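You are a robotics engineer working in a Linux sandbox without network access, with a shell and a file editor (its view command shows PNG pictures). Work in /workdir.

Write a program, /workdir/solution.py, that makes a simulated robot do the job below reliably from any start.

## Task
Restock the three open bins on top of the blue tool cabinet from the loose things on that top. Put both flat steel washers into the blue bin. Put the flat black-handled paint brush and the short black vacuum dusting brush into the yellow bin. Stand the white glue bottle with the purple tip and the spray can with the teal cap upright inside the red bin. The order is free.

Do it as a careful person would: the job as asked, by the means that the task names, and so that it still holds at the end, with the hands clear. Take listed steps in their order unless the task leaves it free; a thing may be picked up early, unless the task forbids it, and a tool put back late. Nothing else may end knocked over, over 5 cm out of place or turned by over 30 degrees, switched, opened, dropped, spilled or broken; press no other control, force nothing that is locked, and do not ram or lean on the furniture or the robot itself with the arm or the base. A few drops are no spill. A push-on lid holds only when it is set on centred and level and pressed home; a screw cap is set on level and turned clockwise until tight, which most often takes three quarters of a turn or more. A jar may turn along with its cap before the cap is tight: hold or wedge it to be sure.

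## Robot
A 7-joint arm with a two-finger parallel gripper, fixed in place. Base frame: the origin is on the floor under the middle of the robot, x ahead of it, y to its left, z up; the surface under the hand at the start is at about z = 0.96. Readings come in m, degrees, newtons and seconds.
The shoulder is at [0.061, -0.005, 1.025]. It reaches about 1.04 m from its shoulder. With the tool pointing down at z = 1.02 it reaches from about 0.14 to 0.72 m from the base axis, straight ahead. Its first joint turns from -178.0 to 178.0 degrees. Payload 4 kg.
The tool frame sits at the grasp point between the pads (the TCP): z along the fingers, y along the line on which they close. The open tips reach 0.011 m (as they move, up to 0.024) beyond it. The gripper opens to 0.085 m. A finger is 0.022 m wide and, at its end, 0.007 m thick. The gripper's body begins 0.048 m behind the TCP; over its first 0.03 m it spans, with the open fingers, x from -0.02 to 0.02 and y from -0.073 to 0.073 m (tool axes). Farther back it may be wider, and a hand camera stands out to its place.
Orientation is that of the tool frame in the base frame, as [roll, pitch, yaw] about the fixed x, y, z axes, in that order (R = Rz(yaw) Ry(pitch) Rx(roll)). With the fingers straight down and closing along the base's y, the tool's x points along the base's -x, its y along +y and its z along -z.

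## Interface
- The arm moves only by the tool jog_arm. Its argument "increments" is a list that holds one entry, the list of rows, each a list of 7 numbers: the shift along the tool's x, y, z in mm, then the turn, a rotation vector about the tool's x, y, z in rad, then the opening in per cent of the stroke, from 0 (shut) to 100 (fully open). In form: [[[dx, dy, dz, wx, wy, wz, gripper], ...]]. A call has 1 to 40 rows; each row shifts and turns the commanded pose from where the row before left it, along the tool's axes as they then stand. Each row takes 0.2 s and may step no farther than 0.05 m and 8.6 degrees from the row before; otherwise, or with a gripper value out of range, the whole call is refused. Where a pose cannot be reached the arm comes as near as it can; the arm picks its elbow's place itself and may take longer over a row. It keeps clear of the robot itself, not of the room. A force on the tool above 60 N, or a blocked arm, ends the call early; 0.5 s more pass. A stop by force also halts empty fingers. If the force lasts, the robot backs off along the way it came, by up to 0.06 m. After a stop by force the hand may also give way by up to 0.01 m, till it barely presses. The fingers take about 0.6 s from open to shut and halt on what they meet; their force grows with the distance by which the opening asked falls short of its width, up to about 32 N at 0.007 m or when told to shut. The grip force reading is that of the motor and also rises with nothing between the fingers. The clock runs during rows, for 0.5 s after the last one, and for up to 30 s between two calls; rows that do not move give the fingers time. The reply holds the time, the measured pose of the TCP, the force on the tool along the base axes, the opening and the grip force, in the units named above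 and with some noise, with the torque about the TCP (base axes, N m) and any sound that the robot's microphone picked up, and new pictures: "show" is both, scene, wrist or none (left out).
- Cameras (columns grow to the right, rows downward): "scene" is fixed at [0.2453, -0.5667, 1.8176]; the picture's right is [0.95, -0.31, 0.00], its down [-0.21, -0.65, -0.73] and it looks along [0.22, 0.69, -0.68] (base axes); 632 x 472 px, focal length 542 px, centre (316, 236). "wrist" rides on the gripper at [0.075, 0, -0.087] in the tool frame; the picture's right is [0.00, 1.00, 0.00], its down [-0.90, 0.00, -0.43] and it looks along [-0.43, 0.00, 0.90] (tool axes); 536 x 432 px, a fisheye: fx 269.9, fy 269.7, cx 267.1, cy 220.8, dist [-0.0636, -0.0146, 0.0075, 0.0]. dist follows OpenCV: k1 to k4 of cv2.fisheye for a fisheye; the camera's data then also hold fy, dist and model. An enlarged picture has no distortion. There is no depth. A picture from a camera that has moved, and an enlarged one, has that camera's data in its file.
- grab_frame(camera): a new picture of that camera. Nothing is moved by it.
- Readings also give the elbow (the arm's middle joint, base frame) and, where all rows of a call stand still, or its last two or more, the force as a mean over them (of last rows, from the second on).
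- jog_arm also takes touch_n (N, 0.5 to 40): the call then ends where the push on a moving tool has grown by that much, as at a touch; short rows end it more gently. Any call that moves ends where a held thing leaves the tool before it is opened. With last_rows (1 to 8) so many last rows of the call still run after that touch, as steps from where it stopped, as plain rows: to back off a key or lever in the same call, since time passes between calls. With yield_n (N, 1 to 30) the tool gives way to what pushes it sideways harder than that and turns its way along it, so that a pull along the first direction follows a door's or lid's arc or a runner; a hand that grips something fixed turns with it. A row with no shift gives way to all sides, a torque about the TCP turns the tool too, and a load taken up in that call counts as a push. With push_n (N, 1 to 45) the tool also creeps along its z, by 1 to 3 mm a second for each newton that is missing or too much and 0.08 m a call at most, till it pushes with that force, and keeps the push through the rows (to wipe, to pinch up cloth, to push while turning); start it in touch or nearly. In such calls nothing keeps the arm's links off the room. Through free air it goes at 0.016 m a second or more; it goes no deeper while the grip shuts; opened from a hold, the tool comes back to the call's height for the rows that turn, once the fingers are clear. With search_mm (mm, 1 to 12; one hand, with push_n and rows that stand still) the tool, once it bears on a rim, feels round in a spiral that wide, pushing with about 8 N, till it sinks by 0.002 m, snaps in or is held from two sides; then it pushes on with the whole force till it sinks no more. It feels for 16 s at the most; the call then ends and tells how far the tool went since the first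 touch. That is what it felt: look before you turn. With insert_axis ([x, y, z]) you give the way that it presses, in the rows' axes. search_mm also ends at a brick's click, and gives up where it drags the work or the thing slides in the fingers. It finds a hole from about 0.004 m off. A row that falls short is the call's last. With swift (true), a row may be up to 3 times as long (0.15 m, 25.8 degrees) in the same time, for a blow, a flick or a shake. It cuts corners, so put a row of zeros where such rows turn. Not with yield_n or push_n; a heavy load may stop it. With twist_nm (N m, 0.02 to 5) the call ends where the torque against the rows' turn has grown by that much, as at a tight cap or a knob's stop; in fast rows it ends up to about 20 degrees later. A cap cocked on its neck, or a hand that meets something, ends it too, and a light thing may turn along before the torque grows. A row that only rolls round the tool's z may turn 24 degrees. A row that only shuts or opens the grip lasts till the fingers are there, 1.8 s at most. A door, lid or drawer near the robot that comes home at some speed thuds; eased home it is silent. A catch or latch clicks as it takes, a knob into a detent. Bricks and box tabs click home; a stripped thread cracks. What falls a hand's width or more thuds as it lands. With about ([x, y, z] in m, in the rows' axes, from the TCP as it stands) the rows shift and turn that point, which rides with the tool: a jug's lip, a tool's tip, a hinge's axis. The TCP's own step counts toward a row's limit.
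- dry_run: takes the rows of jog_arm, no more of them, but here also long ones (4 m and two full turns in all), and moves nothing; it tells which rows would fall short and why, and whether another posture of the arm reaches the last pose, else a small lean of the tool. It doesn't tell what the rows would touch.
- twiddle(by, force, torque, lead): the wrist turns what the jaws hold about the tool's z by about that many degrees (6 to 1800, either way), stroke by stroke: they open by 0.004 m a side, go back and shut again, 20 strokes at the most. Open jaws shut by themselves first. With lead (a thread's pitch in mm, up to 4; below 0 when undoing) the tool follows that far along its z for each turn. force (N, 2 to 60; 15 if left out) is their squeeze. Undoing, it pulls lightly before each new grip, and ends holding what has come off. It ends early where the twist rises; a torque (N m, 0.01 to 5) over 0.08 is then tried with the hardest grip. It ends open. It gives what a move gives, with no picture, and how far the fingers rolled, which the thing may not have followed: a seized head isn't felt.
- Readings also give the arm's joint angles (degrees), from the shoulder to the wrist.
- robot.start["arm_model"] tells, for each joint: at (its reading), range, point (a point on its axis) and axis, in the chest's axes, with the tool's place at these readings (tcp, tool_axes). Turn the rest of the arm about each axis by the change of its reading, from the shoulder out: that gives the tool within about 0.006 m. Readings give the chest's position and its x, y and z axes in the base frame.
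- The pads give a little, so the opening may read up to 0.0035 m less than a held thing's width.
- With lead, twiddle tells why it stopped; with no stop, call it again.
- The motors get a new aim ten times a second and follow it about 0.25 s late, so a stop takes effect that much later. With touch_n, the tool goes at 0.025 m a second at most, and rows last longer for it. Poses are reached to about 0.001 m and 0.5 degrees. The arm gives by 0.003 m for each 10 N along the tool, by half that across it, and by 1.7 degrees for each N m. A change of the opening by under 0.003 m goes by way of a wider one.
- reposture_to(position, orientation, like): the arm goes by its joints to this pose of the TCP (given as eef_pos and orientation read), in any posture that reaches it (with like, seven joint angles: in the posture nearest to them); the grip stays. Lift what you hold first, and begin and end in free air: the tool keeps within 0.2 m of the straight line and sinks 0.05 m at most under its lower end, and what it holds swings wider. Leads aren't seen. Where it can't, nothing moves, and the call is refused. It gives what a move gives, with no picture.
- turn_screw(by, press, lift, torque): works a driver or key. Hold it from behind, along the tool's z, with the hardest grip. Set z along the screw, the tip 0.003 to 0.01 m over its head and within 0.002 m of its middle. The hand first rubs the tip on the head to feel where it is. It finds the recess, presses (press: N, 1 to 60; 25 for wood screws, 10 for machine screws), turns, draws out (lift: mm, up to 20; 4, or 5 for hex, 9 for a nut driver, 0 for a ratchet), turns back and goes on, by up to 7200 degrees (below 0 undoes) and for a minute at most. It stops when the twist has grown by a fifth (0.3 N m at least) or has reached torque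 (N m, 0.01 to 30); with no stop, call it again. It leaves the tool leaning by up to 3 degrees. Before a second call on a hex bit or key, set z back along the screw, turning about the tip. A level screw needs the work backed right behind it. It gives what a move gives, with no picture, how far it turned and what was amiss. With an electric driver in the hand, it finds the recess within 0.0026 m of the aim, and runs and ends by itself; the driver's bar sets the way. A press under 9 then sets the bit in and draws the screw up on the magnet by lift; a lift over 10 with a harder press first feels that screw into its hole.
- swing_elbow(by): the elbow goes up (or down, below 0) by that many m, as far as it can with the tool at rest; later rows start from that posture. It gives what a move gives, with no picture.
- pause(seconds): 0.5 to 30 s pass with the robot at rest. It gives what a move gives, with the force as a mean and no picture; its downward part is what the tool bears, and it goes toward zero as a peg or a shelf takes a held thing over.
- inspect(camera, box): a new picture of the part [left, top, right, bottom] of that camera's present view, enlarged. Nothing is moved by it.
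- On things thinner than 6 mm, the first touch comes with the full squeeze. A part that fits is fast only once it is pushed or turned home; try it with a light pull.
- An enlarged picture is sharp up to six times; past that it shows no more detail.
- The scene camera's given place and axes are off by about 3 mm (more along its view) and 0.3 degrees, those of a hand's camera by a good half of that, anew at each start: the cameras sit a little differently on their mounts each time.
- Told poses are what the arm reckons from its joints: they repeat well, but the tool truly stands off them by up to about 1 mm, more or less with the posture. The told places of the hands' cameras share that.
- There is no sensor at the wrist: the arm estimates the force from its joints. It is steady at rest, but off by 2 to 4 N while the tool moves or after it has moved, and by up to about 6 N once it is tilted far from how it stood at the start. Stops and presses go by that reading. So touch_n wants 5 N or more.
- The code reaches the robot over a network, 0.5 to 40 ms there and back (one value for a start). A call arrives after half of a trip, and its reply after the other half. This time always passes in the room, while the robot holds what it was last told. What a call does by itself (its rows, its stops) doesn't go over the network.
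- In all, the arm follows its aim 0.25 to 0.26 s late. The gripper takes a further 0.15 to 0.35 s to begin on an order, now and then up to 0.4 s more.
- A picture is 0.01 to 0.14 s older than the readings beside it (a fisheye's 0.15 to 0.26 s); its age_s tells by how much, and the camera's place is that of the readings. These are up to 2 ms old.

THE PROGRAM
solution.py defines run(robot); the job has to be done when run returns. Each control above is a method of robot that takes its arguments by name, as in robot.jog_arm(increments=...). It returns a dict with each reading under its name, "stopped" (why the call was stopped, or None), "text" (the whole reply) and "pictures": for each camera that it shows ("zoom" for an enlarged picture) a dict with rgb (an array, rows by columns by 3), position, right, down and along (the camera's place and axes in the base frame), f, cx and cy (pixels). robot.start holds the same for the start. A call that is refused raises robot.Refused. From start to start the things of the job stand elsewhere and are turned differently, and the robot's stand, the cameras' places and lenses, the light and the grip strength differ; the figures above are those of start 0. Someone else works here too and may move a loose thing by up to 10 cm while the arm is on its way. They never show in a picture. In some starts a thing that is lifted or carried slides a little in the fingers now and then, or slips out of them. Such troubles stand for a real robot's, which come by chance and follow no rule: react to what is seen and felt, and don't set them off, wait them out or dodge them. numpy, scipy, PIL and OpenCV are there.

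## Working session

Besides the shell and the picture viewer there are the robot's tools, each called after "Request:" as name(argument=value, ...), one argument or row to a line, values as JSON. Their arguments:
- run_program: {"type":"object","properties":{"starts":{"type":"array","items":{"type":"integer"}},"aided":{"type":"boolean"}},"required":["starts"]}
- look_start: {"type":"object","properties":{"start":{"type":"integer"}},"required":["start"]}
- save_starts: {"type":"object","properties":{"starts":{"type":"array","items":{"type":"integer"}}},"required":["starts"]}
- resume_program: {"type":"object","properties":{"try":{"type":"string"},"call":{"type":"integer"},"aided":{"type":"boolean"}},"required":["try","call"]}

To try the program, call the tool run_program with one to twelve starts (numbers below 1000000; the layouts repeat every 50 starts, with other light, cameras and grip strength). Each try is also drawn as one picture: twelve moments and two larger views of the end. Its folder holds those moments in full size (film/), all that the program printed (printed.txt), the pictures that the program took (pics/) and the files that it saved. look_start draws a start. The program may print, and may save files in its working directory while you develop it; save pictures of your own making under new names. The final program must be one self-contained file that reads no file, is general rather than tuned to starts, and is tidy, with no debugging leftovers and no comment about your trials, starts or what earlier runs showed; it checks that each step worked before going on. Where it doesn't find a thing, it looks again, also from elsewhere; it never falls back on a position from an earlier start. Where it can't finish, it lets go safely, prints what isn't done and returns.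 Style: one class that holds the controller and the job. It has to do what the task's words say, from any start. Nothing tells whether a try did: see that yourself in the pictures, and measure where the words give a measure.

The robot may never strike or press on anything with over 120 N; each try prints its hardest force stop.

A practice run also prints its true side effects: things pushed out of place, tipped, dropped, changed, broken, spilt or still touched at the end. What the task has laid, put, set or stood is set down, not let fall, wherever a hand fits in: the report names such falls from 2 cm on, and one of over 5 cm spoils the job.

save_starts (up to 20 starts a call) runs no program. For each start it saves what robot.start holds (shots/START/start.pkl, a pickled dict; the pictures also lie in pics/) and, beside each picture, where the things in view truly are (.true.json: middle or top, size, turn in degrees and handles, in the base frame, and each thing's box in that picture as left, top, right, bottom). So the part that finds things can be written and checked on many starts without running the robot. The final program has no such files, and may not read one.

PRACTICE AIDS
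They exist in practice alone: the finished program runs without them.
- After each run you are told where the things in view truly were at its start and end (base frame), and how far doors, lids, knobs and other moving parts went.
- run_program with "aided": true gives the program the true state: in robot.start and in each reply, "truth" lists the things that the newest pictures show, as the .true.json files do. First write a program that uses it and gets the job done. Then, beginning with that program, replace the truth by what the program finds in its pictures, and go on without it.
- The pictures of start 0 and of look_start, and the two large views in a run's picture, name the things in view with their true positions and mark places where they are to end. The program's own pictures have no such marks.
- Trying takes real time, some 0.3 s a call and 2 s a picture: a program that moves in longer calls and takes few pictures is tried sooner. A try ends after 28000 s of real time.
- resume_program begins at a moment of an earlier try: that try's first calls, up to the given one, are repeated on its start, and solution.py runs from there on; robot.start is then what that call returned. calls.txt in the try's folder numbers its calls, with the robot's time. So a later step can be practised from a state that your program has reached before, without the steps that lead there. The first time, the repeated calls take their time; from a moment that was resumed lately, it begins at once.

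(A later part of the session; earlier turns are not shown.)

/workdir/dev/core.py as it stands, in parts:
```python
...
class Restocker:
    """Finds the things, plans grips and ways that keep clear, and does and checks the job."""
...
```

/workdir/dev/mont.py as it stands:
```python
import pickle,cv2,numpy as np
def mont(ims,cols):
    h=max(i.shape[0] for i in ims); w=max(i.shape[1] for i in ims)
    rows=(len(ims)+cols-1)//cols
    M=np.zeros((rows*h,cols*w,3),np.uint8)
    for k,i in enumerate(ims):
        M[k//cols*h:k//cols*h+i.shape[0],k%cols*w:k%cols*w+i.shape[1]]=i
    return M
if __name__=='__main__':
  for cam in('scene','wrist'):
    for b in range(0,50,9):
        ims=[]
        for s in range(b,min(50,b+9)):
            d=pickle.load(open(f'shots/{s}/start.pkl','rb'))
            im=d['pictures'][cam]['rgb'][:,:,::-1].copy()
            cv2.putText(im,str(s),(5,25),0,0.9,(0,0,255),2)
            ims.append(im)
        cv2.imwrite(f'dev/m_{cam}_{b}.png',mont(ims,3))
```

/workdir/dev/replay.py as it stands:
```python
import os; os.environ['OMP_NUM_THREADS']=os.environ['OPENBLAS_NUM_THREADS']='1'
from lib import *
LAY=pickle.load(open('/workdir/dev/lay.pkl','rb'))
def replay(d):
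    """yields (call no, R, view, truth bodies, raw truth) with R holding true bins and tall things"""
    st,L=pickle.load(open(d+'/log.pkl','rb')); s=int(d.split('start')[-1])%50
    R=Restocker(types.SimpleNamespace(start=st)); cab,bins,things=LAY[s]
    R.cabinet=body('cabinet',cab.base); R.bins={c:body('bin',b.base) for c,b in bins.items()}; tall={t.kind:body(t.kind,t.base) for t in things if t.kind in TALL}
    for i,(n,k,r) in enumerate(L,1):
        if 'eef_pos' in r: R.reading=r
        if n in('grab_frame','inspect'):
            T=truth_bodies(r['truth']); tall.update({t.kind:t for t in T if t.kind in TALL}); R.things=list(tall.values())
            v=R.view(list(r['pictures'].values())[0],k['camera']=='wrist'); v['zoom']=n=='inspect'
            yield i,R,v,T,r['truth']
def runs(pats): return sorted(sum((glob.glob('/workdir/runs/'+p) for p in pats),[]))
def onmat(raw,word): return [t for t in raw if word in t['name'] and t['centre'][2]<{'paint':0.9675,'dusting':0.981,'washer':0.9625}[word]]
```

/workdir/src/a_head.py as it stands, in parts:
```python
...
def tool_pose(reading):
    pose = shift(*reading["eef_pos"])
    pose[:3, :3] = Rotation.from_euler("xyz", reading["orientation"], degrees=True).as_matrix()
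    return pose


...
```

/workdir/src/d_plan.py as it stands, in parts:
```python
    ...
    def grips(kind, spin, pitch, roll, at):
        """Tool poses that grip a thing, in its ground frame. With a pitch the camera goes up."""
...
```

Request:
run_program(
  starts=[177,197,191,195,170,172,173,174],
  aided=true,
)

```text
start 177: the program ran to its end; ended at 336 s after 201 calls; force stops 0; side effects: none; picture: runs/031_start177/film.png
truly, at the start (base frame, m): washer middle [0.512, 0.103, 0.961], turned 30.0 degrees; parts bin middle [0.757, -0.02, 1.022], turned -90.0 degrees; washer middle [0.465, -0.144, 0.961], turned 14.0 degrees; black-handled paint brush middle [0.592, 0.017, 0.966], turned -3.0 degrees; parts bin middle [0.757, 0.2, 1.022], turned -90.0 degrees; black dusting brush attachment middle [0.558, 0.202, 0.979], turned -87.0 degrees; glue bottle middle [0.536, -0.153, 1.047], turned 116.0 degrees; contact cleaner can middle [0.566, -0.272, 1.041], turned -3.0 degrees; lid middle [0.566, -0.272, 1.113], turned -3.0 degrees
truly, at the end (base frame, m): washer middle [0.716, -0.03, 0.965], turned 0.0 degrees; parts bin middle [0.757, -0.02, 1.022], turned -90.0 degrees; washer middle [0.728, 0.009, 0.965], turned 91.0 degrees; black-handled paint brush middle [0.743, 0.211, 0.97], turned -69.0 degrees; parts bin middle [0.757, 0.2, 1.022], turned -90.0 degrees; black dusting brush attachment middle [0.765, 0.204, 0.994], turned -47.0 degrees; glue bottle middle [0.761, -0.172, 1.051], turned 62.0 degrees; contact cleaner can middle [0.793, -0.273, 1.045], turned -20.0 degrees; lid middle [0.793, -0.273, 1.117], turned -20.0 degrees; top tool cabinet drawer middle [0.558, -0.02, 0.841], slid to 0.0 (shut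 0.0, open 0.375)
truly, parts that move: top tool cabinet drawer slides from 0 (shut) to 375 (open) mm: 0 at the start, 0 to 0 on the way, 0 at the end; second tool cabinet drawer slides from 0 (shut) to 375 (open) mm: 0 at the start, 0 to 0 on the way, 0 at the end; third tool cabinet drawer slides from 0 (shut) to 375 (open) mm: 0 at the start, 0 to 0 on the way, 0 at the end

start 197: the program ran to its end; ended at 346 s after 209 calls; force stops 0; side effects: none; picture: runs/031_start197/film.png
truly, at the start (base frame, m): washer middle [0.519, 0.035, 0.961], turned 66.0 degrees; parts bin middle [0.757, 0.03, 1.022], turned -90.0 degrees; washer middle [0.487, 0.085, 0.961], turned -123.0 degrees; black-handled paint brush middle [0.581, 0.04, 0.966], turned 174.0 degrees; parts bin middle [0.757, 0.25, 1.022], turned -90.0 degrees; black dusting brush attachment middle [0.558, 0.252, 0.979], turned -87.0 degrees; glue bottle middle [0.475, -0.061, 1.047], turned -102.0 degrees; contact cleaner can middle [0.493, -0.231, 1.041], turned 159.0 degrees; lid middle [0.493, -0.231, 1.113], turned 159.0 degrees
truly, at the end (base frame, m): washer middle [0.766, 0.022, 0.965], turned 98.0 degrees; parts bin middle [0.757, 0.03, 1.022], turned -90.0 degrees; washer middle [0.723, 0.038, 0.965], turned -98.0 degrees; black-handled paint brush middle [0.754, 0.252, 0.97], turned 90.0 degrees; parts bin middle [0.757, 0.25, 1.022], turned -90.0 degrees; black dusting brush attachment middle [0.782, 0.272, 0.991], turned -62.0 degrees; glue bottle middle [0.658, -0.196, 1.051], turned -149.0 degrees; contact cleaner can middle [0.764, -0.187, 1.045], turned 163.0 degrees; lid middle [0.764, -0.187, 1.117], turned 163.0 degrees; parts bin middle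 [0.715, -0.197, 1.022], turned -72.0 degrees; toothbrush middle [0.755, 0.208, 0.972], turned 0.0 degrees; top tool cabinet drawer middle [0.558, 0.03, 0.841], slid to 0.0 (shut 0.0, open 0.375)
truly, parts that move: top tool cabinet drawer slides from 0 (shut) to 375 (open) mm: 0 at the start, 0 to 0 on the way, 0 at the end

start 191: the program ran to its end; ended at 349 s after 198 calls; force stops 0; side effects: none; picture: runs/031_start191/film.png
truly, at the start (base frame, m): washer middle [0.637, -0.126, 0.961], turned -96.0 degrees; parts bin middle [0.757, -0.02, 1.022], turned -90.0 degrees; washer middle [0.597, -0.253, 0.961], turned 159.0 degrees; black-handled paint brush middle [0.535, 0.125, 0.966], turned -73.0 degrees; parts bin middle [0.742, 0.191, 1.022], turned 178.0 degrees; black dusting brush attachment middle [0.558, 0.202, 0.979], turned -87.0 degrees; glue bottle middle [0.527, -0.211, 1.047], turned 178.0 degrees; parts bin top [0.757, -0.24, 0.964], turned -90.0 degrees; contact cleaner can middle [0.516, -0.131, 1.041], turned 112.0 degrees
truly, at the end (base frame, m): washer middle [0.718, -0.028, 0.965], turned -60.0 degrees; parts bin middle [0.757, -0.02, 1.022], turned -90.0 degrees; washer middle [0.732, 0.011, 0.965], turned -1.0 degrees; black-handled paint brush middle [0.759, 0.199, 0.97], turned 160.0 degrees; parts bin middle [0.742, 0.191, 1.022], turned 178.0 degrees; black dusting brush attachment middle [0.781, 0.209, 0.991], turned 169.0 degrees; glue bottle middle [0.702, -0.225, 1.051], turned 146.0 degrees; parts bin top [0.757, -0.24, 0.964], turned -90.0 degrees; contact cleaner can middle [0.803, -0.24, 1.045], turned 177.0 degrees; lid middle [0.803, -0.24, 1.117], turned 177.0 degrees;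 top tool cabinet drawer middle [0.558, -0.02, 0.841], slid to 0.0 (shut 0.0, open 0.375); toothbrush middle [0.7, 0.194, 0.972], turned -92.0 degrees; parts bin middle [0.757, -0.24, 1.022], turned -90.0 degrees
truly, parts that move: top tool cabinet drawer slides from 0 (shut) to 375 (open) mm: 0 at the start, 0 to 0 on the way, 0 at the end; second tool cabinet drawer slides from 0 (shut) to 375 (open) mm: 0 at the start, 0 to 0 on the way, 0 at the end

start 195: the program ran to its end; ended at 321 s after 189 calls; force stops 0; side effects: none; picture: runs/031_start195/film.png
truly, at the start (base frame, m): washer middle [0.43, 0.142, 0.961], turned 46.0 degrees; parts bin middle [0.707, -0.02, 1.022], turned -90.0 degrees; washer middle [0.638, -0.127, 0.961], turned 52.0 degrees; black-handled paint brush middle [0.581, 0.1, 0.966], turned -90.0 degrees; parts bin middle [0.707, 0.2, 1.022], turned -90.0 degrees; black dusting brush attachment middle [0.508, 0.202, 0.979], turned -87.0 degrees; glue bottle middle [0.503, -0.12, 1.047], turned -139.0 degrees; parts bin top [0.722, -0.257, 0.964], turned 90.0 degrees; contact cleaner can middle [0.432, -0.25, 1.041], turned 159.0 degrees; lid middle [0.432, -0.25, 1.113], turned 159.0 degrees
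truly, at the end (base frame, m): washer middle [0.66, -0.018, 0.965], turned 80.0 degrees; parts bin middle [0.707, -0.02, 1.022], turned -90.0 degrees; washer middle [0.7, 0.009, 0.965], turned 36.0 degrees; black-handled paint brush middle [0.706, 0.197, 0.97], turned -91.0 degrees; parts bin middle [0.707, 0.2, 1.022], turned -90.0 degrees; black dusting brush attachment middle [0.698, 0.221, 0.988], turned -107.0 degrees; glue bottle middle [0.671, -0.241, 1.051], turned -176.0 degrees; parts bin top [0.722, -0.257, 0.964], turned 90.0 degrees; contact cleaner can middle [0.771, -0.254, 1.045], turned 161.0 degrees; lid middle [0.771, -0.254, 1.117], turned 161.0 degrees; top tool cabinet drawer middle [0.508, -0.02, 0.841], slid to 0.0 (shut 0.0, open 0.375)
truly, parts that move: top tool cabinet drawer slides from 0 (shut) to 375 (open) mm: 0 at the start, 0 to 0 on the way, 0 at the end; second tool cabinet drawer slides from 0 (shut) to 375 (open) mm: 0 at the start, 0 to 0 on the way, 0 at the end; third tool cabinet drawer slides from 0 (shut) to 375 (open) mm: 0 at the start, 0 to 0 on the way, 0 at the end

start 170: the program ran to its end; ended at 288 s after 181 calls; force stops 0; side effects: none; picture: runs/031_start170/film.png
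truly, at the start (base frame, m): washer middle [0.545, 0.012, 0.961], turned -40.0 degrees; parts bin middle [0.707, 0.03, 1.022], turned -90.0 degrees; washer middle [0.424, -0.087, 0.961], turned 84.0 degrees; black-handled paint brush middle [0.581, 0.15, 0.966], turned -90.0 degrees; parts bin middle [0.707, 0.25, 1.022], turned -90.0 degrees; black dusting brush attachment middle [0.508, 0.252, 0.979], turned -87.0 degrees; glue bottle middle [0.436, 0.086, 1.047], turned -115.0 degrees; contact cleaner can middle [0.486, -0.047, 1.041], turned 170.0 degrees; lid middle [0.486, -0.047, 1.113], turned 170.0 degrees
truly, at the end (base frame, m): washer middle [0.701, 0.041, 0.965], turned -6.0 degrees; parts bin middle [0.707, 0.03, 1.022], turned -90.0 degrees; washer middle [0.664, 0.018, 0.965], turned 27.0 degrees; black-handled paint brush middle [0.704, 0.25, 0.97], turned -89.0 degrees; parts bin middle [0.707, 0.25, 1.022], turned -90.0 degrees; black dusting brush attachment middle [0.682, 0.267, 0.993], turned -54.0 degrees; glue bottle middle [0.649, -0.14, 1.051], turned -113.0 degrees; contact cleaner can middle [0.739, -0.16, 1.045], turned -164.0 degrees; lid middle [0.739, -0.16, 1.117], turned -164.0 degrees; parts bin middle [0.698, -0.158, 1.022], turned 80.0 degrees; top tool cabinet drawer middle [0.508, 0.03, 0.841], slid to 0.0 (shut 0.0, open 0.375)
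truly, parts that move: top tool cabinet drawer slides from 0 (shut) to 375 (open) mm: 0 at the start, 0 to 0 on the way, 0 at the end; second tool cabinet drawer slides from 0 (shut) to 375 (open) mm: 0 at the start, 0 to 0 on the way, 0 at the end; third tool cabinet drawer slides from 0 (shut) to 375 (open) mm: 0 at the start, 0 to 0 on the way, 0 at the end

start 172: the program ran to its end; ended at 326 s after 196 calls; force stops 0; side effects: none; picture: runs/031_start172/film.png
truly, at the start (base frame, m): washer middle [0.519, 0.004, 0.961], turned 153.0 degrees; parts bin middle [0.656, 0.012, 1.022], turned -92.0 degrees; washer middle [0.436, 0.103, 0.961], turned -167.0 degrees; black-handled paint brush middle [0.581, 0.15, 0.966], turned -90.0 degrees; parts bin middle [0.707, 0.25, 1.022], turned -90.0 degrees; black dusting brush attachment middle [0.508, 0.252, 0.979], turned -87.0 degrees; glue bottle middle [0.43, 0.009, 1.047], turned -36.0 degrees; contact cleaner can middle [0.43, -0.095, 1.041], turned 116.0 degrees; lid middle [0.43, -0.095, 1.113], turned 116.0 degrees; parts bin middle [0.645, -0.182, 1.022], turned 75.0 degrees
truly, at the end (base frame, m): washer middle [0.625, 0.017, 0.965], turned -176.0 degrees; parts bin middle [0.656, 0.012, 1.022], turned -92.0 degrees; washer middle [0.68, 0.04, 0.965], turned -121.0 degrees; black-handled paint brush middle [0.702, 0.251, 0.97], turned -90.0 degrees; parts bin middle [0.707, 0.25, 1.022], turned -90.0 degrees; black dusting brush attachment middle [0.697, 0.271, 0.994], turned -55.0 degrees; glue bottle middle [0.601, -0.154, 1.051], turned -23.0 degrees; contact cleaner can middle [0.687, -0.193, 1.045], turned 63.0 degrees; lid middle [0.687, -0.193, 1.117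], turned 63.0 degrees; parts bin middle [0.645, -0.182, 1.022], turned 75.0 degrees; top tool cabinet drawer middle [0.508, 0.03, 0.841], slid to 0.0 (shut 0.0, open 0.375); toothbrush middle [0.705, 0.208, 0.972], turned 0.0 degrees
truly, parts that move: top tool cabinet drawer slides from 0 (shut) to 375 (open) mm: 0 at the start, 0 to 0 on the way, 0 at the end; second tool cabinet drawer slides from 0 (shut) to 375 (open) mm: 0 at the start, 0 to 0 on the way, 0 at the end; third tool cabinet drawer slides from 0 (shut) to 375 (open) mm: 0 at the start, 0 to 0 on the way, 0 at the end

start 173: the program ran to its end; ended at 351 s after 232 calls; force stops 0; side effects: none; picture: runs/031_start173/film.png
truly, at the start (base frame, m): washer middle [0.53, -0.002, 0.961], turned 111.0 degrees; parts bin middle [0.757, 0.08, 1.022], turned -90.0 degrees; washer middle [0.601, 0.064, 0.961], turned 49.0 degrees; black-handled paint brush middle [0.57, 0.173, 0.966], turned -158.0 degrees; parts bin middle [0.757, 0.3, 1.022], turned -90.0 degrees; black dusting brush attachment middle [0.558, 0.302, 0.979], turned -87.0 degrees; glue bottle middle [0.474, -0.082, 1.047], turned 76.0 degrees; contact cleaner can middle [0.576, -0.139, 1.041], turned 170.0 degrees; lid middle [0.576, -0.139, 1.113], turned 170.0 degrees
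truly, at the end (base frame, m): washer middle [0.756, 0.069, 0.965], turned 87.0 degrees; parts bin middle [0.757, 0.08, 1.022], turned -90.0 degrees; washer middle [0.712, 0.067, 0.965], turned 8.0 degrees; black-handled paint brush middle [0.74, 0.31, 0.97], turned -68.0 degrees; parts bin middle [0.757, 0.3, 1.022], turned -90.0 degrees; black dusting brush attachment middle [0.716, 0.335, 0.987], turned -80.0 degrees; glue bottle middle [0.703, -0.158, 1.051], turned 117.0 degrees; contact cleaner can middle [0.796, -0.162, 1.045], turned 137.0 degrees; lid middle [0.796, -0.162, 1.117], turned 137.0 degrees; toothbrush middle [0.755, 0.258, 0.972], turned 0.0 degrees; top tool cabinet drawer middle [0.558, 0.08, 0.841], slid to 0.0 (shut 0.0, open 0.375); parts bin middle [0.754, -0.166, 1.022], turned 97.0 degrees
truly, parts that move: top tool cabinet drawer slides from 0 (shut) to 375 (open) mm: 0 at the start, 0 to 0 on the way, 0 at the end; second tool cabinet drawer slides from 0 (shut) to 375 (open) mm: 0 at the start, 0 to 0 on the way, 0 at the end; third tool cabinet drawer slides from 0 (shut) to 375 (open) mm: 0 at the start, 0 to 0 on the way, 0 at the end
Looking again: the washer slipped out of the fingers.

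start 174: the program ran to its end; ended at 292 s after 184 calls; force stops 0; side effects: none; picture: runs/031_start174/film.png
truly, at the start (base frame, m): washer middle [0.423, 0.159, 0.961], turned 139.0 degrees; parts bin middle [0.707, -0.02, 1.022], turned -90.0 degrees; washer middle [0.417, 0.087, 0.961], turned -11.0 degrees; black-handled paint brush middle [0.581, 0.1, 0.966], turned -90.0 degrees; parts bin middle [0.707, 0.2, 1.022], turned -90.0 degrees; black dusting brush attachment middle [0.508, 0.202, 0.979], turned -87.0 degrees; glue bottle middle [0.474, 0.022, 1.047], turned -104.0 degrees; parts bin top [0.677, -0.197, 0.964], turned -90.0 degrees; contact cleaner can middle [0.469, -0.307, 1.041], turned 112.0 degrees; lid middle [0.469, -0.307, 1.113], turned 112.0 degrees
truly, at the end (base frame, m): washer middle [0.666, -0.019, 0.965], turned 169.0 degrees; parts bin middle [0.707, -0.02, 1.022], turned -90.0 degrees; washer middle [0.703, -0.016, 0.965], turned 20.0 degrees; black-handled paint brush middle [0.692, 0.212, 0.97], turned -68.0 degrees; parts bin middle [0.705, 0.203, 1.022], turned -91.0 degrees; black dusting brush attachment middle [0.745, 0.206, 0.99], turned -67.0 degrees; glue bottle middle [0.627, -0.183, 1.051], turned -95.0 degrees; parts bin top [0.677, -0.197, 0.964], turned -90.0 degrees; contact cleaner can middle [0.727, -0.197, 1.045], turned 114.0 degrees; lid middle [0.727, -0.197, 1.117], turned 114.0 degrees; parts bin middle [0.677, -0.197, 1.022], turned -90.0 degrees; top tool cabinet drawer middle [0.508, -0.02, 0.841], slid to 0.0 (shut 0.0, open 0.375)
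truly, parts that move: top tool cabinet drawer slides from 0 (shut) to 375 (open) mm: 0 at the start, 0 to 0 on the way, 0 at the end; second tool cabinet drawer slides from 0 (shut) to 375 (open) mm: 0 at the start, 0 to 0 on the way, 0 at the end
```

Request:
run_program(
  starts=[175,176,178,179,180,181,182,183,184,185,186],
  aided=true,
)

```text
start 175: the program ran to its end; ended at 431 s after 284 calls; force stops 0; side effects: none; picture: runs/032_start175/film.png
truly, at the start (base frame, m): washer middle [0.516, 0.21, 0.961], turned 146.0 degrees; parts bin middle [0.757, 0.03, 1.022], turned -90.0 degrees; washer middle [0.613, 0.065, 0.961], turned 174.0 degrees; black-handled paint brush middle [0.631, 0.15, 0.966], turned -90.0 degrees; parts bin middle [0.757, 0.25, 1.022], turned -90.0 degrees; black dusting brush attachment middle [0.558, 0.252, 0.979], turned -87.0 degrees; glue bottle middle [0.526, -0.172, 1.047], turned 171.0 degrees; parts bin top [0.725, -0.2, 0.964], turned -75.0 degrees; contact cleaner can middle [0.482, -0.262, 1.041], turned 4.0 degrees
truly, at the end (base frame, m): washer middle [0.718, 0.033, 0.965], turned 132.0 degrees; parts bin middle [0.755, 0.029, 1.022], turned -90.0 degrees; washer middle [0.74, -0.002, 0.965], turned 97.0 degrees; black-handled paint brush middle [0.746, 0.245, 0.97], turned -94.0 degrees; parts bin middle [0.757, 0.25, 1.022], turned -90.0 degrees; black dusting brush attachment middle [0.761, 0.28, 0.983], turned -66.0 degrees; glue bottle middle [0.667, -0.198, 1.051], turned -144.0 degrees; parts bin top [0.725, -0.2, 0.964], turned -75.0 degrees; contact cleaner can middle [0.769, -0.186, 1.045], turned 0.0 degrees; lid middle [0.769, -0.186, 1.117], turned 0.0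 degrees; parts bin middle [0.725, -0.2, 1.022], turned -75.0 degrees; top tool cabinet drawer middle [0.558, 0.03, 0.841], slid to 0.0 (shut 0.0, open 0.375)
truly, parts that move: top tool cabinet drawer slides from 0 (shut) to 375 (open) mm: 0 at the start, 0 to 0 on the way, 0 at the end
Looking again: the spray can slid in the fingers.
Looking again: the glue bottle slipped out of the fingers.

start 176: the program ran to its end; ended at 295 s after 182 calls; force stops 0; side effects: none; picture: runs/032_start176/film.png
truly, at the start (base frame, m): washer middle [0.372, 0.091, 0.961], turned -12.0 degrees; parts bin middle [0.657, 0.08, 1.022], turned -90.0 degrees; washer middle [0.46, 0.029, 0.961], turned 47.0 degrees; black-handled paint brush middle [0.531, 0.2, 0.966], turned -90.0 degrees; parts bin middle [0.657, 0.3, 1.022], turned -90.0 degrees; black dusting brush attachment middle [0.458, 0.302, 0.979], turned -87.0 degrees; glue bottle middle [0.467, -0.079, 1.047], turned 62.0 degrees; parts bin top [0.657, -0.14, 0.964], turned -90.0 degrees; contact cleaner can middle [0.381, -0.21, 1.041], turned 108.0 degrees; lid middle [0.381, -0.21, 1.113], turned 108.0 degrees
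truly, at the end (base frame, m): washer middle [0.638, 0.078, 0.965], turned -49.0 degrees; parts bin middle [0.657, 0.08, 1.022], turned -90.0 degrees; washer middle [0.666, 0.113, 0.965], turned 81.0 degrees; black-handled paint brush middle [0.664, 0.318, 0.97], turned -75.0 degrees; parts bin middle [0.657, 0.3, 1.022], turned -90.0 degrees; black dusting brush attachment middle [0.635, 0.301, 0.993], turned -48.0 degrees; glue bottle middle [0.608, -0.126, 1.051], turned 13.0 degrees; contact cleaner can middle [0.705, -0.142, 1.045], turned 77.0 degrees; lid middle [0.705, -0.142, 1.117], turned 77.0 degrees; top tool cabinet drawer middle [0.458, 0.08, 0.841], slid to 0.0 (shut 0.0, open 0.375); parts bin middle [0.657, -0.14, 1.022], turned -90.0 degrees; toothbrush middle [0.655, 0.258, 0.972], turned 0.0 degrees
truly, parts that move: top tool cabinet drawer slides from 0 (shut) to 375 (open) mm: 0 at the start, 0 to 0 on the way, 0 at the end; second tool cabinet drawer slides from 0 (shut) to 375 (open) mm: 0 at the start, 0 to 0 on the way, 0 at the end; third tool cabinet drawer slides from 0 (shut) to 375 (open) mm: 0 at the start, 0 to 0 on the way, 0 at the end

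start 178: the program ran to its end; ended at 301 s after 179 calls; force stops 0; side effects: none; picture: runs/032_start178/film.png
truly, at the start (base frame, m): washer middle [0.431, -0.132, 0.961], turned 174.0 degrees; parts bin middle [0.581, -0.006, 1.022], turned 94.0 degrees; washer middle [0.397, -0.147, 0.961], turned 119.0 degrees; black-handled paint brush middle [0.531, 0.15, 0.966], turned -90.0 degrees; parts bin middle [0.657, 0.25, 1.022], turned -90.0 degrees; black dusting brush attachment middle [0.458, 0.252, 0.979], turned -87.0 degrees; glue bottle middle [0.491, -0.216, 1.047], turned 85.0 degrees; contact cleaner can middle [0.382, -0.23, 1.041], turned 149.0 degrees; lid middle [0.382, -0.23, 1.113], turned 149.0 degrees
truly, at the end (base frame, m): washer middle [0.599, 0.01, 0.965], turned -135.0 degrees; parts bin middle [0.582, -0.006, 1.022], turned 94.0 degrees; washer middle [0.56, 0.029, 0.965], turned -51.0 degrees; black-handled paint brush middle [0.659, 0.252, 0.97], turned -90.0 degrees; parts bin middle [0.657, 0.25, 1.022], turned -90.0 degrees; black dusting brush attachment middle [0.65, 0.27, 0.994], turned -54.0 degrees; glue bottle middle [0.603, -0.174, 1.051], turned 74.0 degrees; contact cleaner can middle [0.703, -0.19, 1.045], turned 115.0 degrees; lid middle [0.703, -0.19, 1.117], turned 115.0 degrees; toothbrush middle [0.655, 0.208, 0.972], turned 0.0 degrees; top tool cabinet drawer middle [0.458, 0.03, 0.841], slid to 0.0 (shut 0.0, open 0.375); parts bin middle [0.657, -0.19, 1.022], turned -90.0 degrees
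truly, parts that move: top tool cabinet drawer slides from 0 (shut) to 375 (open) mm: 0 at the start, 0 to 0 on the way, 0 at the end; second tool cabinet drawer slides from 0 (shut) to 375 (open) mm: 0 at the start, 0 to 0 on the way, 0 at the end

start 179: the program ran to its end; ended at 322 s after 195 calls; force stops 0; side effects: none; picture: runs/032_start179/film.png
truly, at the start (base frame, m): washer middle [0.509, -0.141, 0.961], turned -71.0 degrees; parts bin middle [0.707, 0.03, 1.022], turned -90.0 degrees; washer middle [0.413, 0.018, 0.961], turned -135.0 degrees; black-handled paint brush middle [0.581, 0.15, 0.966], turned -90.0 degrees; parts bin middle [0.707, 0.25, 1.022], turned -90.0 degrees; black dusting brush attachment middle [0.508, 0.252, 0.979], turned -87.0 degrees; glue bottle middle [0.535, 0.038, 1.047], turned -98.0 degrees; parts bin top [0.698, -0.199, 0.964], turned -101.0 degrees; contact cleaner can middle [0.488, -0.258, 1.041], turned 17.0 degrees; lid middle [0.488, -0.258, 1.113], turned 17.0 degrees
truly, at the end (base frame, m): washer middle [0.735, 0.019, 0.965], turned -102.0 degrees; parts bin middle [0.707, 0.03, 1.022], turned -90.0 degrees; washer middle [0.664, 0.025, 0.965], turned -171.0 degrees; black-handled paint brush middle [0.704, 0.278, 0.97], turned -83.0 degrees; parts bin middle [0.707, 0.249, 1.022], turned -90.0 degrees; black dusting brush attachment middle [0.712, 0.249, 0.989], turned -40.0 degrees; glue bottle middle [0.654, -0.173, 1.051], turned -119.0 degrees; parts bin top [0.698, -0.199, 0.964], turned -101.0 degrees; contact cleaner can middle [0.745, -0.208, 1.045], turned 22.0 degrees; lid middle [0.745, -0.208, 1.117], turned 22.0 degrees; top tool cabinet drawer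 middle [0.508, 0.03, 0.841], slid to 0.0 (shut 0.0, open 0.375); parts bin middle [0.698, -0.199, 1.022], turned -101.0 degrees
truly, parts that move: top tool cabinet drawer slides from 0 (shut) to 375 (open) mm: 0 at the start, 0 to 0 on the way, 0 at the end; second tool cabinet drawer slides from 0 (shut) to 375 (open) mm: 0 at the start, 0 to 0 on the way, 0 at the end; third tool cabinet drawer slides from 0 (shut) to 375 (open) mm: 0 at the start, 0 to 0 on the way, 0 at the end

start 180: the program ran to its end; ended at 289 s after 180 calls; force stops 0; side effects: none; picture: runs/032_start180/film.png
truly, at the start (base frame, m): washer middle [0.522, 0.08, 0.961], turned -9.0 degrees; parts bin middle [0.707, 0.03, 1.022], turned -90.0 degrees; washer middle [0.448, 0.019, 0.961], turned 59.0 degrees; black-handled paint brush middle [0.581, 0.15, 0.966], turned -90.0 degrees; parts bin middle [0.707, 0.25, 1.022], turned -90.0 degrees; black dusting brush attachment middle [0.508, 0.252, 0.979], turned -87.0 degrees; glue bottle middle [0.514, -0.14, 1.047], turned 56.0 degrees; parts bin top [0.716, -0.162, 0.964], turned 86.0 degrees; contact cleaner can middle [0.438, -0.251, 1.041], turned 161.0 degrees
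truly, at the end (base frame, m): washer middle [0.673, 0.059, 0.965], turned 106.0 degrees; parts bin middle [0.707, 0.03, 1.022], turned -90.0 degrees; washer middle [0.691, 0.02, 0.965], turned -21.0 degrees; black-handled paint brush middle [0.705, 0.251, 0.97], turned -90.0 degrees; parts bin middle [0.708, 0.251, 1.022], turned -90.0 degrees; black dusting brush attachment middle [0.703, 0.271, 0.994], turned -53.0 degrees; glue bottle middle [0.663, -0.144, 1.051], turned 65.0 degrees; parts bin top [0.716, -0.162, 0.964], turned 86.0 degrees; contact cleaner can middle [0.765, -0.161, 1.045], turned 120.0 degrees; lid middle [0.765, -0.161, 1.117], turned 120.0 degrees; parts bin middle [0.716, -0.162, 1.022], turned 86.0 degrees; top tool cabinet drawer middle [0.508, 0.03, 0.841], slid to 0.0 (shut 0.0, open 0.375)
truly, parts that move: top tool cabinet drawer slides from 0 (shut) to 375 (open) mm: 0 at the start, 0 to 0 on the way, 0 at the end; second tool cabinet drawer slides from 0 (shut) to 375 (open) mm: 0 at the start, 0 to 0 on the way, 0 at the end; third tool cabinet drawer slides from 0 (shut) to 375 (open) mm: 0 at the start, 0 to 0 on the way, 0 at the end

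start 181: the program ran to its end; ended at 366 s after 229 calls; force stops 0; side effects: none; picture: runs/032_start181/film.png
truly, at the start (base frame, m): washer middle [0.47, -0.054, 0.961], turned -4.0 degrees; parts bin middle [0.75, 0.075, 1.022], turned -8.0 degrees; washer middle [0.444, 0.026, 0.961], turned -170.0 degrees; black-handled paint brush middle [0.461, 0.152, 0.966], turned 24.0 degrees; parts bin middle [0.707, 0.3, 1.022], turned -90.0 degrees; black dusting brush attachment middle [0.508, 0.302, 0.979], turned -87.0 degrees; glue bottle middle [0.534, 0.005, 1.047], turned 117.0 degrees; parts bin top [0.707, -0.14, 0.964], turned -90.0 degrees; contact cleaner can middle [0.451, -0.183, 1.041], turned -55.0 degrees; lid middle [0.451, -0.183, 1.113], turned -55.0 degrees
truly, at the end (base frame, m): washer middle [0.79, 0.028, 0.965], turned 76.0 degrees; parts bin middle [0.75, 0.075, 1.022], turned -8.0 degrees; washer middle [0.762, 0.083, 0.965], turned -109.0 degrees; black-handled paint brush middle [0.706, 0.324, 0.97], turned -111.0 degrees; parts bin middle [0.707, 0.3, 1.022], turned -90.0 degrees; black dusting brush attachment middle [0.681, 0.296, 0.989], turned -42.0 degrees; glue bottle middle [0.654, -0.125, 1.051], turned 85.0 degrees; parts bin top [0.707, -0.14, 0.964], turned -90.0 degrees; contact cleaner can middle [0.755, -0.139, 1.045], turned -62.0 degrees; lid middle [0.755, -0.139, 1.117], turned -62.0 degrees; top tool cabinet drawer middle [0.508, 0.08, 0.841], slid to 0.0 (shut 0.0, open 0.375); parts bin middle [0.707, -0.14, 1.022], turned -90.0 degrees
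truly, parts that move: top tool cabinet drawer slides from 0 (shut) to 375 (open) mm: 0 at the start, 0 to 0 on the way, 0 at the end; second tool cabinet drawer slides from 0 (shut) to 375 (open) mm: 0 at the start, 0 to 0 on the way, 0 at the end; third tool cabinet drawer slides from 0 (shut) to 375 (open) mm: 0 at the start, 0 to 0 on the way, 0 at the end
Looking again: the washer slipped out of the fingers.

start 182: the program ran to its end; ended at 338 s after 199 calls; force stops 0; side effects: none; picture: runs/032_start182/film.png
truly, at the start (base frame, m): washer middle [0.437, 0.056, 0.961], turned -28.0 degrees; parts bin middle [0.739, 0.065, 1.022], turned 168.0 degrees; washer middle [0.409, 0.169, 0.961], turned 137.0 degrees; black-handled paint brush middle [0.535, 0.137, 0.966], turned 178.0 degrees; parts bin middle [0.707, 0.3, 1.022], turned -90.0 degrees; black dusting brush attachment middle [0.508, 0.302, 0.979], turned -87.0 degrees; glue bottle middle [0.428, -0.106, 1.047], turned -76.0 degrees; parts bin top [0.664, -0.168, 0.964], turned 92.0 degrees; contact cleaner can middle [0.428, -0.201, 1.041], turned 115.0 degrees
truly, at the end (base frame, m): washer middle [0.747, 0.041, 0.965], turned 31.0 degrees; parts bin middle [0.739, 0.065, 1.022], turned 168.0 degrees; washer middle [0.762, 0.114, 0.965], turned 173.0 degrees; black-handled paint brush middle [0.701, 0.321, 0.97], turned -111.0 degrees; parts bin middle [0.707, 0.299, 1.022], turned -90.0 degrees; black dusting brush attachment middle [0.703, 0.307, 0.994], turned -50.0 degrees; glue bottle middle [0.612, -0.154, 1.051], turned -89.0 degrees; parts bin top [0.664, -0.168, 0.964], turned 92.0 degrees; contact cleaner can middle [0.713, -0.16, 1.045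], turned 80.0 degrees; lid middle [0.713, -0.16, 1.117], turned 80.0 degrees; parts bin middle [0.664, -0.168, 1.022], turned 92.0 degrees; top tool cabinet drawer middle [0.508, 0.08, 0.841], slid to 0.0 (shut 0.0, open 0.375)
truly, parts that move: top tool cabinet drawer slides from 0 (shut) to 375 (open) mm: 0 at the start, 0 to 0 on the way, 0 at the end; second tool cabinet drawer slides from 0 (shut) to 375 (open) mm: 0 at the start, 0 to 0 on the way, 0 at the end

start 183: the program ran to its end; ended at 572 s after 524 calls; force stops 0; side effects: none; picture: runs/032_start183/film.png
truly, at the start (base frame, m): washer middle [0.369, -0.149, 0.961], turned 164.0 degrees; parts bin middle [0.657, -0.02, 1.022], turned -90.0 degrees; washer middle [0.375, 0.076, 0.961], turned 71.0 degrees; black-handled paint brush middle [0.466, 0.07, 0.966], turned -6.0 degrees; parts bin middle [0.657, 0.2, 1.022], turned -90.0 degrees; black dusting brush attachment middle [0.458, 0.202, 0.979], turned -87.0 degrees; glue bottle middle [0.374, -0.081, 1.047], turned -114.0 degrees; parts bin top [0.657, -0.24, 0.964], turned -90.0 degrees; contact cleaner can middle [0.447, -0.296, 1.041], turned 72.0 degrees
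truly, at the end (base frame, m): washer middle [0.636, -0.02, 0.965], turned -160.0 degrees; parts bin middle [0.657, -0.02, 1.022], turned -90.0 degrees; washer middle [0.598, -0.018, 0.965], turned 108.0 degrees; black-handled paint brush middle [0.646, 0.217, 0.97], turned -71.0 degrees; parts bin middle [0.657, 0.2, 1.022], turned -90.0 degrees; black dusting brush attachment middle [0.704, 0.188, 0.988], turned -97.0 degrees; glue bottle middle [0.608, -0.223, 1.051], turned -146.0 degrees; parts bin top [0.657, -0.24, 0.964], turned -90.0 degrees; contact cleaner can middle [0.707, -0.24, 1.045], turned 60.0 degrees; lid middle [0.707, -0.24, 1.117], turned 60.0 degrees; toothbrush middle [0.655, 0.156, 0.972], turned -1.0 degrees; top tool cabinet drawer middle [0.458, -0.02, 0.841], slid to 0.0 (shut 0.0, open 0.375); parts bin middle [0.657, -0.24, 1.022], turned -90.0 degrees
truly, parts that move: top tool cabinet drawer slides from 0 (shut) to 375 (open) mm: 0 at the start, 0 to 0 on the way, 0 at the end; second tool cabinet drawer slides from 0 (shut) to 375 (open) mm: 0 at the start, 0 to 0 on the way, 0 at the end
Looking again: the dusting brush is not to be seen in the yellow bin.
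Looking again: a dusting brush is not to be seen.
Looking again: a dusting brush is not to be seen.
Looking again: a dusting brush is not to be seen.
Looking again: a dusting brush is not to be seen.
Looking again: a dusting brush is not to be seen.

start 184: the program ran to its end; ended at 297 s after 181 calls; force stops 0; side effects: none; picture: runs/032_start184/film.png
truly, at the start (base frame, m): washer middle [0.531, 0.092, 0.961], turned 89.0 degrees; parts bin middle [0.757, 0.03, 1.022], turned -90.0 degrees; washer middle [0.546, 0.057, 0.961], turned -15.0 degrees; black-handled paint brush middle [0.631, 0.15, 0.966], turned -90.0 degrees; parts bin middle [0.757, 0.25, 1.022], turned -90.0 degrees; black dusting brush attachment middle [0.558, 0.252, 0.979], turned -87.0 degrees; glue bottle middle [0.573, -0.1, 1.047], turned 140.0 degrees; parts bin top [0.749, -0.183, 0.964], turned 177.0 degrees; contact cleaner can middle [0.61, -0.21, 1.041], turned 114.0 degrees; lid middle [0.61, -0.21, 1.113], turned 114.0 degrees
truly, at the end (base frame, m): washer middle [0.739, 0.042, 0.965], turned 83.0 degrees; parts bin middle [0.757, 0.03, 1.022], turned -90.0 degrees; washer middle [0.704, 0.027, 0.965], turned 50.0 degrees; black-handled paint brush middle [0.742, 0.249, 0.97], turned -90.0 degrees; parts bin middle [0.757, 0.25, 1.022], turned -90.0 degrees; black dusting brush attachment middle [0.733, 0.269, 0.994], turned -51.0 degrees; glue bottle middle [0.736, -0.126, 1.051], turned 106.0 degrees; parts bin top [0.749, -0.183, 0.964], turned 177.0 degrees; contact cleaner can middle [0.757, -0.226, 1.045], turned 73.0 degrees; lid middle [0.757, -0.226, 1.117], turned 73.0 degrees; parts bin middle [0.749, -0.183, 1.022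], turned 177.0 degrees; top tool cabinet drawer middle [0.558, 0.03, 0.841], slid to 0.0 (shut 0.0, open 0.375)
truly, parts that move: top tool cabinet drawer slides from 0 (shut) to 375 (open) mm: 0 at the start, 0 to 0 on the way, 0 at the end; second tool cabinet drawer slides from 0 (shut) to 375 (open) mm: 0 at the start, 0 to 0 on the way, 0 at the end

start 185: the program ran to its end; ended at 400 s after 279 calls; force stops 0; side effects: none; picture: runs/032_start185/film.png
truly, at the start (base frame, m): washer middle [0.51, 0.144, 0.961], turned -45.0 degrees; parts bin middle [0.704, -0.033, 1.022], turned -84.0 degrees; washer middle [0.477, 0.034, 0.961], turned 168.0 degrees; black-handled paint brush middle [0.631, 0.1, 0.966], turned -90.0 degrees; parts bin middle [0.757, 0.2, 1.022], turned -90.0 degrees; black dusting brush attachment middle [0.558, 0.202, 0.979], turned -87.0 degrees; glue bottle middle [0.518, -0.058, 1.047], turned 0.0 degrees; parts bin top [0.757, -0.24, 0.964], turned -90.0 degrees; contact cleaner can middle [0.574, -0.3, 1.041], turned -79.0 degrees
truly, at the end (base frame, m): washer middle [0.714, -0.061, 0.965], turned -116.0 degrees; parts bin middle [0.704, -0.033, 1.022], turned -84.0 degrees; washer middle [0.664, -0.007, 0.965], turned -173.0 degrees; black-handled paint brush middle [0.751, 0.201, 0.97], turned -90.0 degrees; parts bin middle [0.757, 0.2, 1.022], turned -90.0 degrees; black dusting brush attachment middle [0.779, 0.197, 0.993], turned -53.0 degrees; glue bottle middle [0.705, -0.224, 1.051], turned -33.0 degrees; parts bin top [0.757, -0.24, 0.964], turned -90.0 degrees; contact cleaner can middle [0.802, -0.245, 1.045], turned -97.0 degrees; lid middle [0.802, -0.245, 1.117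], turned -97.0 degrees; top tool cabinet drawer middle [0.558, -0.02, 0.841], slid to 0.0 (shut 0.0, open 0.375); parts bin middle [0.757, -0.24, 1.022], turned -90.0 degrees
truly, parts that move: top tool cabinet drawer slides from 0 (shut) to 375 (open) mm: 0 at the start, 0 to 0 on the way, 0 at the end; second tool cabinet drawer slides from 0 (shut) to 375 (open) mm: 0 at the start, 0 to 0 on the way, 0 at the end; third tool cabinet drawer slides from 0 (shut) to 375 (open) mm: 0 at the start, 0 to 0 on the way, 0 at the end
Looking again: the spray can slid in the fingers.
Looking again: the washer slipped out of the fingers.

start 186: the program ran to its end; ended at 312 s after 186 calls; force stops 0; side effects: none; picture: runs/032_start186/film.png
truly, at the start (base frame, m): washer middle [0.462, -0.017, 0.961], turned 27.0 degrees; parts bin middle [0.757, 0.03, 1.022], turned -90.0 degrees; washer middle [0.61, -0.07, 0.961], turned 13.0 degrees; black-handled paint brush middle [0.58, 0.093, 0.966], turned 173.0 degrees; parts bin middle [0.757, 0.25, 1.022], turned -90.0 degrees; black dusting brush attachment middle [0.558, 0.252, 0.979], turned -87.0 degrees; glue bottle middle [0.528, -0.089, 1.047], turned 26.0 degrees; parts bin top [0.757, -0.19, 0.964], turned -90.0 degrees; contact cleaner can middle [0.524, -0.209, 1.041], turned 18.0 degrees; lid middle [0.524, -0.209, 1.113], turned 18.0 degrees
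truly, at the end (base frame, m): washer middle [0.761, 0.012, 0.965], turned -14.0 degrees; parts bin middle [0.757, 0.03, 1.022], turned -90.0 degrees; washer middle [0.736, 0.044, 0.965], turned -26.0 degrees; black-handled paint brush middle [0.751, 0.283, 0.97], turned -86.0 degrees; parts bin middle [0.757, 0.248, 1.022], turned -89.0 degrees; black dusting brush attachment middle [0.781, 0.259, 0.991], turned -50.0 degrees; glue bottle middle [0.703, -0.174, 1.051], turned 14.0 degrees; parts bin top [0.757, -0.19, 0.964], turned -90.0 degrees; contact cleaner can middle [0.802, -0.193, 1.045], turned -15.0 degrees; lid middle [0.802, -0.193, 1.117], turned -15.0 degrees; top tool cabinet drawer middle [0.558, 0.03, 0.841], slid to 0.0 (shut 0.0, open 0.375); parts bin middle [0.757, -0.19, 1.022], turned -90.0 degrees
truly, parts that move: top tool cabinet drawer slides from 0 (shut) to 375 (open) mm: 0 at the start, 0 to 0 on the way, 0 at the end; second tool cabinet drawer slides from 0 (shut) to 375 (open) mm: 0 at the start, 0 to 0 on the way, 0 at the end; third tool cabinet drawer slides from 0 (shut) to 375 (open) mm: 0 at the start, 0 to 0 on the way, 0 at the end
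```

```bash
cd /workdir; grep -n -B6 -E "flat dusting brush yellow" runs/032_start183/notes.txt | grep -E "inspect|flat" | cut -c1-150 | head -30; grep -h "flat dusting brush yellow" runs/03[12]_*/notes.txt | cut -c1-80 | awk '{print $6,$7}' | tr '\n' ' '; echo; grep -h "flat paint brush yellow" runs/03[12]_*/notes.txt | cut -c1-80 | awk '{print $6,$7}' | tr '\n' ' '; echo;  grep -h "flat washer blue" runs/03[12]_*/notes.txt | cut -c1-80 | awk '{print $5,$6,$7}' | tr '\n' ' '; python3 dev/ev.py '03[12]_*' 2>&1 | cut -c1-250 | head -30
```

```text
284-#135 inspect {'camera': 'wrist', 'box': [168, 99, 375, 307]}
290:    [34] flat dusting brush yellow [0.65, 0.56, 0.56]
357-#165 inspect {'camera': 'wrist', 'box': [167, 104, 374, 311]}
363:    [42] flat dusting brush yellow [0.66, 0.57, 0.56]
591-#283 inspect {'camera': 'wrist', 'box': [175, 96, 382, 303]}
597:    [72] flat dusting brush yellow [0.64, 0.56, 0.56]
707-#343 inspect {'camera': 'wrist', 'box': [170, 89, 376, 296]}
713:    [86] flat dusting brush yellow [0.66, 0.57, 0.57]
823-#403 inspect {'camera': 'wrist', 'box': [172, 91, 378, 297]}
829:    [101] flat dusting brush yellow [0.64, 0.57, 0.56]
939-#463 inspect {'camera': 'wrist', 'box': [171, 85, 377, 292]}
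945:    [116] flat dusting brush yellow [0.67, 0.57, 0.57]
1055-#523 inspect {'camera': 'wrist', 'box': [168, 88, 375, 295]}
1061:    [131] flat dusting brush yellow [0.67, 0.56, 0.55]
[0.86, 0.64, [0.83, 0.66, [0.84, 0.59] [0.68, 0.61, [0.81, 0.69, [0.71, 0.57, [0.88, 0.65, [0.79, 0.7, [0.86, 0.66] [0.81, 0.66, [0.83, 0.63, [0.88, 0.65, [0.82, 0.64, [0.82, 0.64, [0.86, 0.62, [0.65, 0.56, [0.66, 0.57, [0.64, 0.56, [0.66, 0.57, [0.64, 0.57, [0.67, 0.57, [0.67, 0.56, [0.83, 0.65, [0.73, 0.61, [0.86, 0.64, 
[0.93]  [0.93]  [0.93]  [0.9, 0.6] [0.89]  [0.79, 0.55] [0.9]  [0.9]  [0.93]  [0.91]  [0.92]  [0.9]  [0.92]  [0.91]  [0.93]  [0.9]  [0.91]  [0.88]  [0.91]  
[0.99, 0.17]  [0.99, 0.99]  [0.99, 0.17]  [0.99, 0.99]  [0.99]   [0.99, 0.99]  [0.98]   [0.98, 0.98, 0.22] [0.98]   [0.98, 0.98]  [0.98]   [0.98, 0.97, 0.17] [0.98]   [0.98, 0.98]  [0.98]   [0.98, 0.98]  [0.99]   [0.99, 0.99]  [0.99]   [0.99, 0.99]  [0.99]   [0.99, 0.99]  [0.99, 0.16]  [0.99, 0.99]  [0.98, 0.15]  [0.98, 0.98]  [0.98]   [0.98, 0.97]  [0.99, 0.18]  [0.99, 0.99, 0.16] [0.98]   [0.98, 0.98, 0.22] [0.98]   [0.98, 0.98, 0.21] [0.98]   [0.98, 0.98]  [0.98, 0.15]  [0.98, 0.98]  == 031_start170 grip 24: 
== 031_start172 grip 28: 
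== 031_start173 grip 32: #175 heard: thud; #175 washer fell [67, 37, -30] tilt 0>0 d188 w22
== 031_start174 grip 33: #106 bin moved [-2, 3, 0] tilt 0>0 d56 w25
== 031_start177 grip 26: #135 paint slid [4, 1, -21] tilt 0>0 d35 w28
== 031_start191 grip 41: #126 dust moved [10, 6, -5] tilt 107>100 d154 w38
== 031_start195 grip 28: 
== 031_start197 grip 26: #99 paint moved [-12, -65, 0] tilt 0>0 d30 w36; #152 paint slid [6, 3, -22] tilt 0>0 d34 w28
== 032_start175 grip 33: #44 can slid [-25, 0, 19] tilt 0>0 d72 w66; #47 can slid [3, 0, -3] tilt 0>0 d67 w66; #115 glue slid [-13, -2, 27] tilt 0>1 d93 w14
== 032_start176 grip 24: 
== 032_start178 grip 22: #98 paint slid [-1, 0, 3] tilt 0>3 d205 w18
== 032_start179 grip 35: #129 paint slid [5, 1, -22] tilt 0>0 d44 w28
== 032_start180 grip 37: #48 can moved [327, 90, 148] tilt 0>0 d384 w66; #123 paint slid [6, 3, -22] tilt 0>0 d44 w28
== 032_start181 grip 24: #129 paint slid [6, 0, -23] tilt 0>0 d56 w28; #176 washer fell [-4, 6, 0] tilt 1>0 d53 w21
== 032_start182 grip 24: #106 paint fell [-1, -1, -7] tilt 23>0 d31 w25; #127 paint slid [7, -1, -23] tilt 0>0 d37 w28
== 032_start183 grip 22: #127 paint slid [3, -1, -21] tilt 0>0 d49 w28
== 032_start184 grip 41: 
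== 032_start185 grip 24: #45 can slid [-16, 0, 14] tilt 0>0 d70 w65; #48 can slid [6, 0, -7] tilt 0>1 d44 w65; #169 paint slid [9, 3, -22] tilt 0>0 d35 w29; #193 heard: thud; #193 washer fell [67, -25, -30] tilt 0>0 d211 w21
== 032_start186 grip 33: #120 paint slid [9, -1, -21] tilt 0>0 d38 w28
```

```bash
cd /workdir; cat > dev/lastzoom.py <<'EOF'
import pickle,cv2,numpy as np,sys,re,glob
from mont import mont
ims=[]
for d in sys.argv[2:]:
    for d in sorted(glob.glob('/workdir/runs/'+d)):
        s,l=pickle.load(open(d+'/log.pkl','rb')); n=None
        for line in open(d+'/notes.txt'):
            m=re.match(r'#(\d+) inspect',line)
            if m: n=int(m[1])
            if sys.argv[1] in line:
                im=cv2.resize(l[n-1][2]['pictures']['zoom']['rgb'][...,::-1],(300,300),interpolation=cv2.INTER_AREA).copy()
                cv2.putText(im,d[-3:]+' '+line.split('[')[-1][:10],(3,15),0,0.5,(255,255,255),2); ims.append(im); break
cv2.imwrite('/workdir/dev/v.png',mont(ims,4))
EOF
cd dev; python3 lastzoom.py "flat dusting brush yellow" 032_start183 031_start174 031_start191 032_start185 032_start176 031_start195 032_start175 032_start182
```

```text
(no output)
```

View /workdir/dev/v.png

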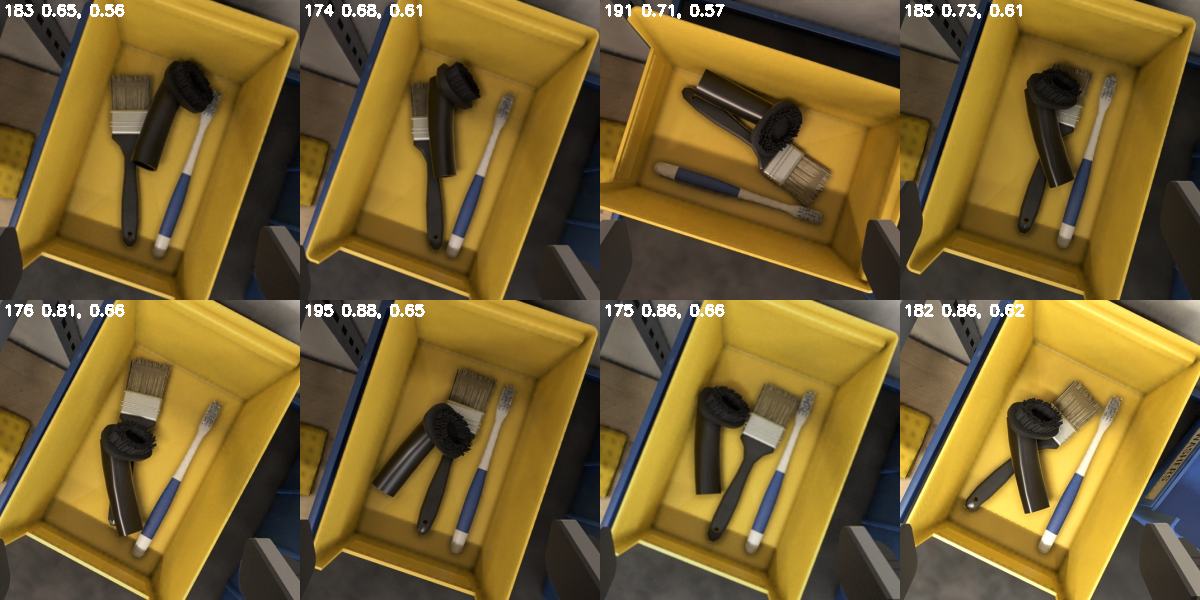

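```bash
cd /workdir/dev; cat > exp.py <<'EOF'
from replay import *
import re,glob
for d in sorted(glob.glob('/workdir/runs/03[12]_*')):
    s,l=pickle.load(open(d+'/log.pkl','rb')); out=[]; grip=None;rel=None;n=0
    for line in open(d+'/notes.txt'):
        m=re.search(r'\] plan (.*?) \[(.*?)\]',line)
        if m: kind=m[1]; grip=Restocker.grips(kind,*[float(x) for x in m[2].split(',')][:4]); placing=False
        if '] placing' in line: placing=True
        m=re.match(r'#(\d+) jog_arm 3 ',line)
        if m and placing: rel=tool_pose(l[int(m[1])-1][2])@np.linalg.inv(grip)
        m=re.search(r'ADD (.*?) \[(.*?)\]',line)
        if m and rel is not None and m[1]==kind:
            out.append(f"{kind[:2]} {1000*np.linalg.norm(np.array(eval(m[2]))[:2]-rel[:2,3]):.0f}"); rel=None
    print(d[-3:],*out)
EOF
python3 exp.py
```

```text
170 sp 2 gl 0 pa 1 du 11 wa 1 wa 1
172 sp 3 gl 1 pa 3 du 11 wa 1 wa 0
173 sp 2 gl 2 pa 1 du 3 wa 1 wa 2
174 sp 4 gl 0 pa 1 du 0 wa 1 wa 2
177 sp 2 gl 3 pa 1 du 2 wa 1 wa 1
191 sp 4 gl 2 pa 5 du 8 wa 2 wa 2
195 sp 3 gl 1 pa 3 du 17 wa 1 wa 1
197 sp 6 gl 2 pa 3 du 15 wa 2 wa 6
175 sp 1 gl 0 pa 1 du 5 wa 0 wa 3
176 sp 4 gl 1 pa 2 du 4 wa 2 wa 2
178 sp 3 gl 2 pa 3 du 9 wa 1 wa 5
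179 sp 5 gl 1 pa 4 du 5 wa 0 wa 0
180 sp 5 gl 2 pa 2 du 10 wa 4 wa 1
181 sp 2 gl 1 pa 6 du 8 wa 3 wa 3
182 sp 2 gl 0 pa 4 du 5 wa 1 wa 2
183 sp 6 gl 2 pa 0 wa 1 wa 1
184 sp 2 gl 0 pa 2 du 6 wa 1 wa 1
185 sp 5 gl 2 pa 2 du 14 wa 1 wa 1
186 sp 2 gl 1 pa 3 du 4 wa 1 wa 2
```

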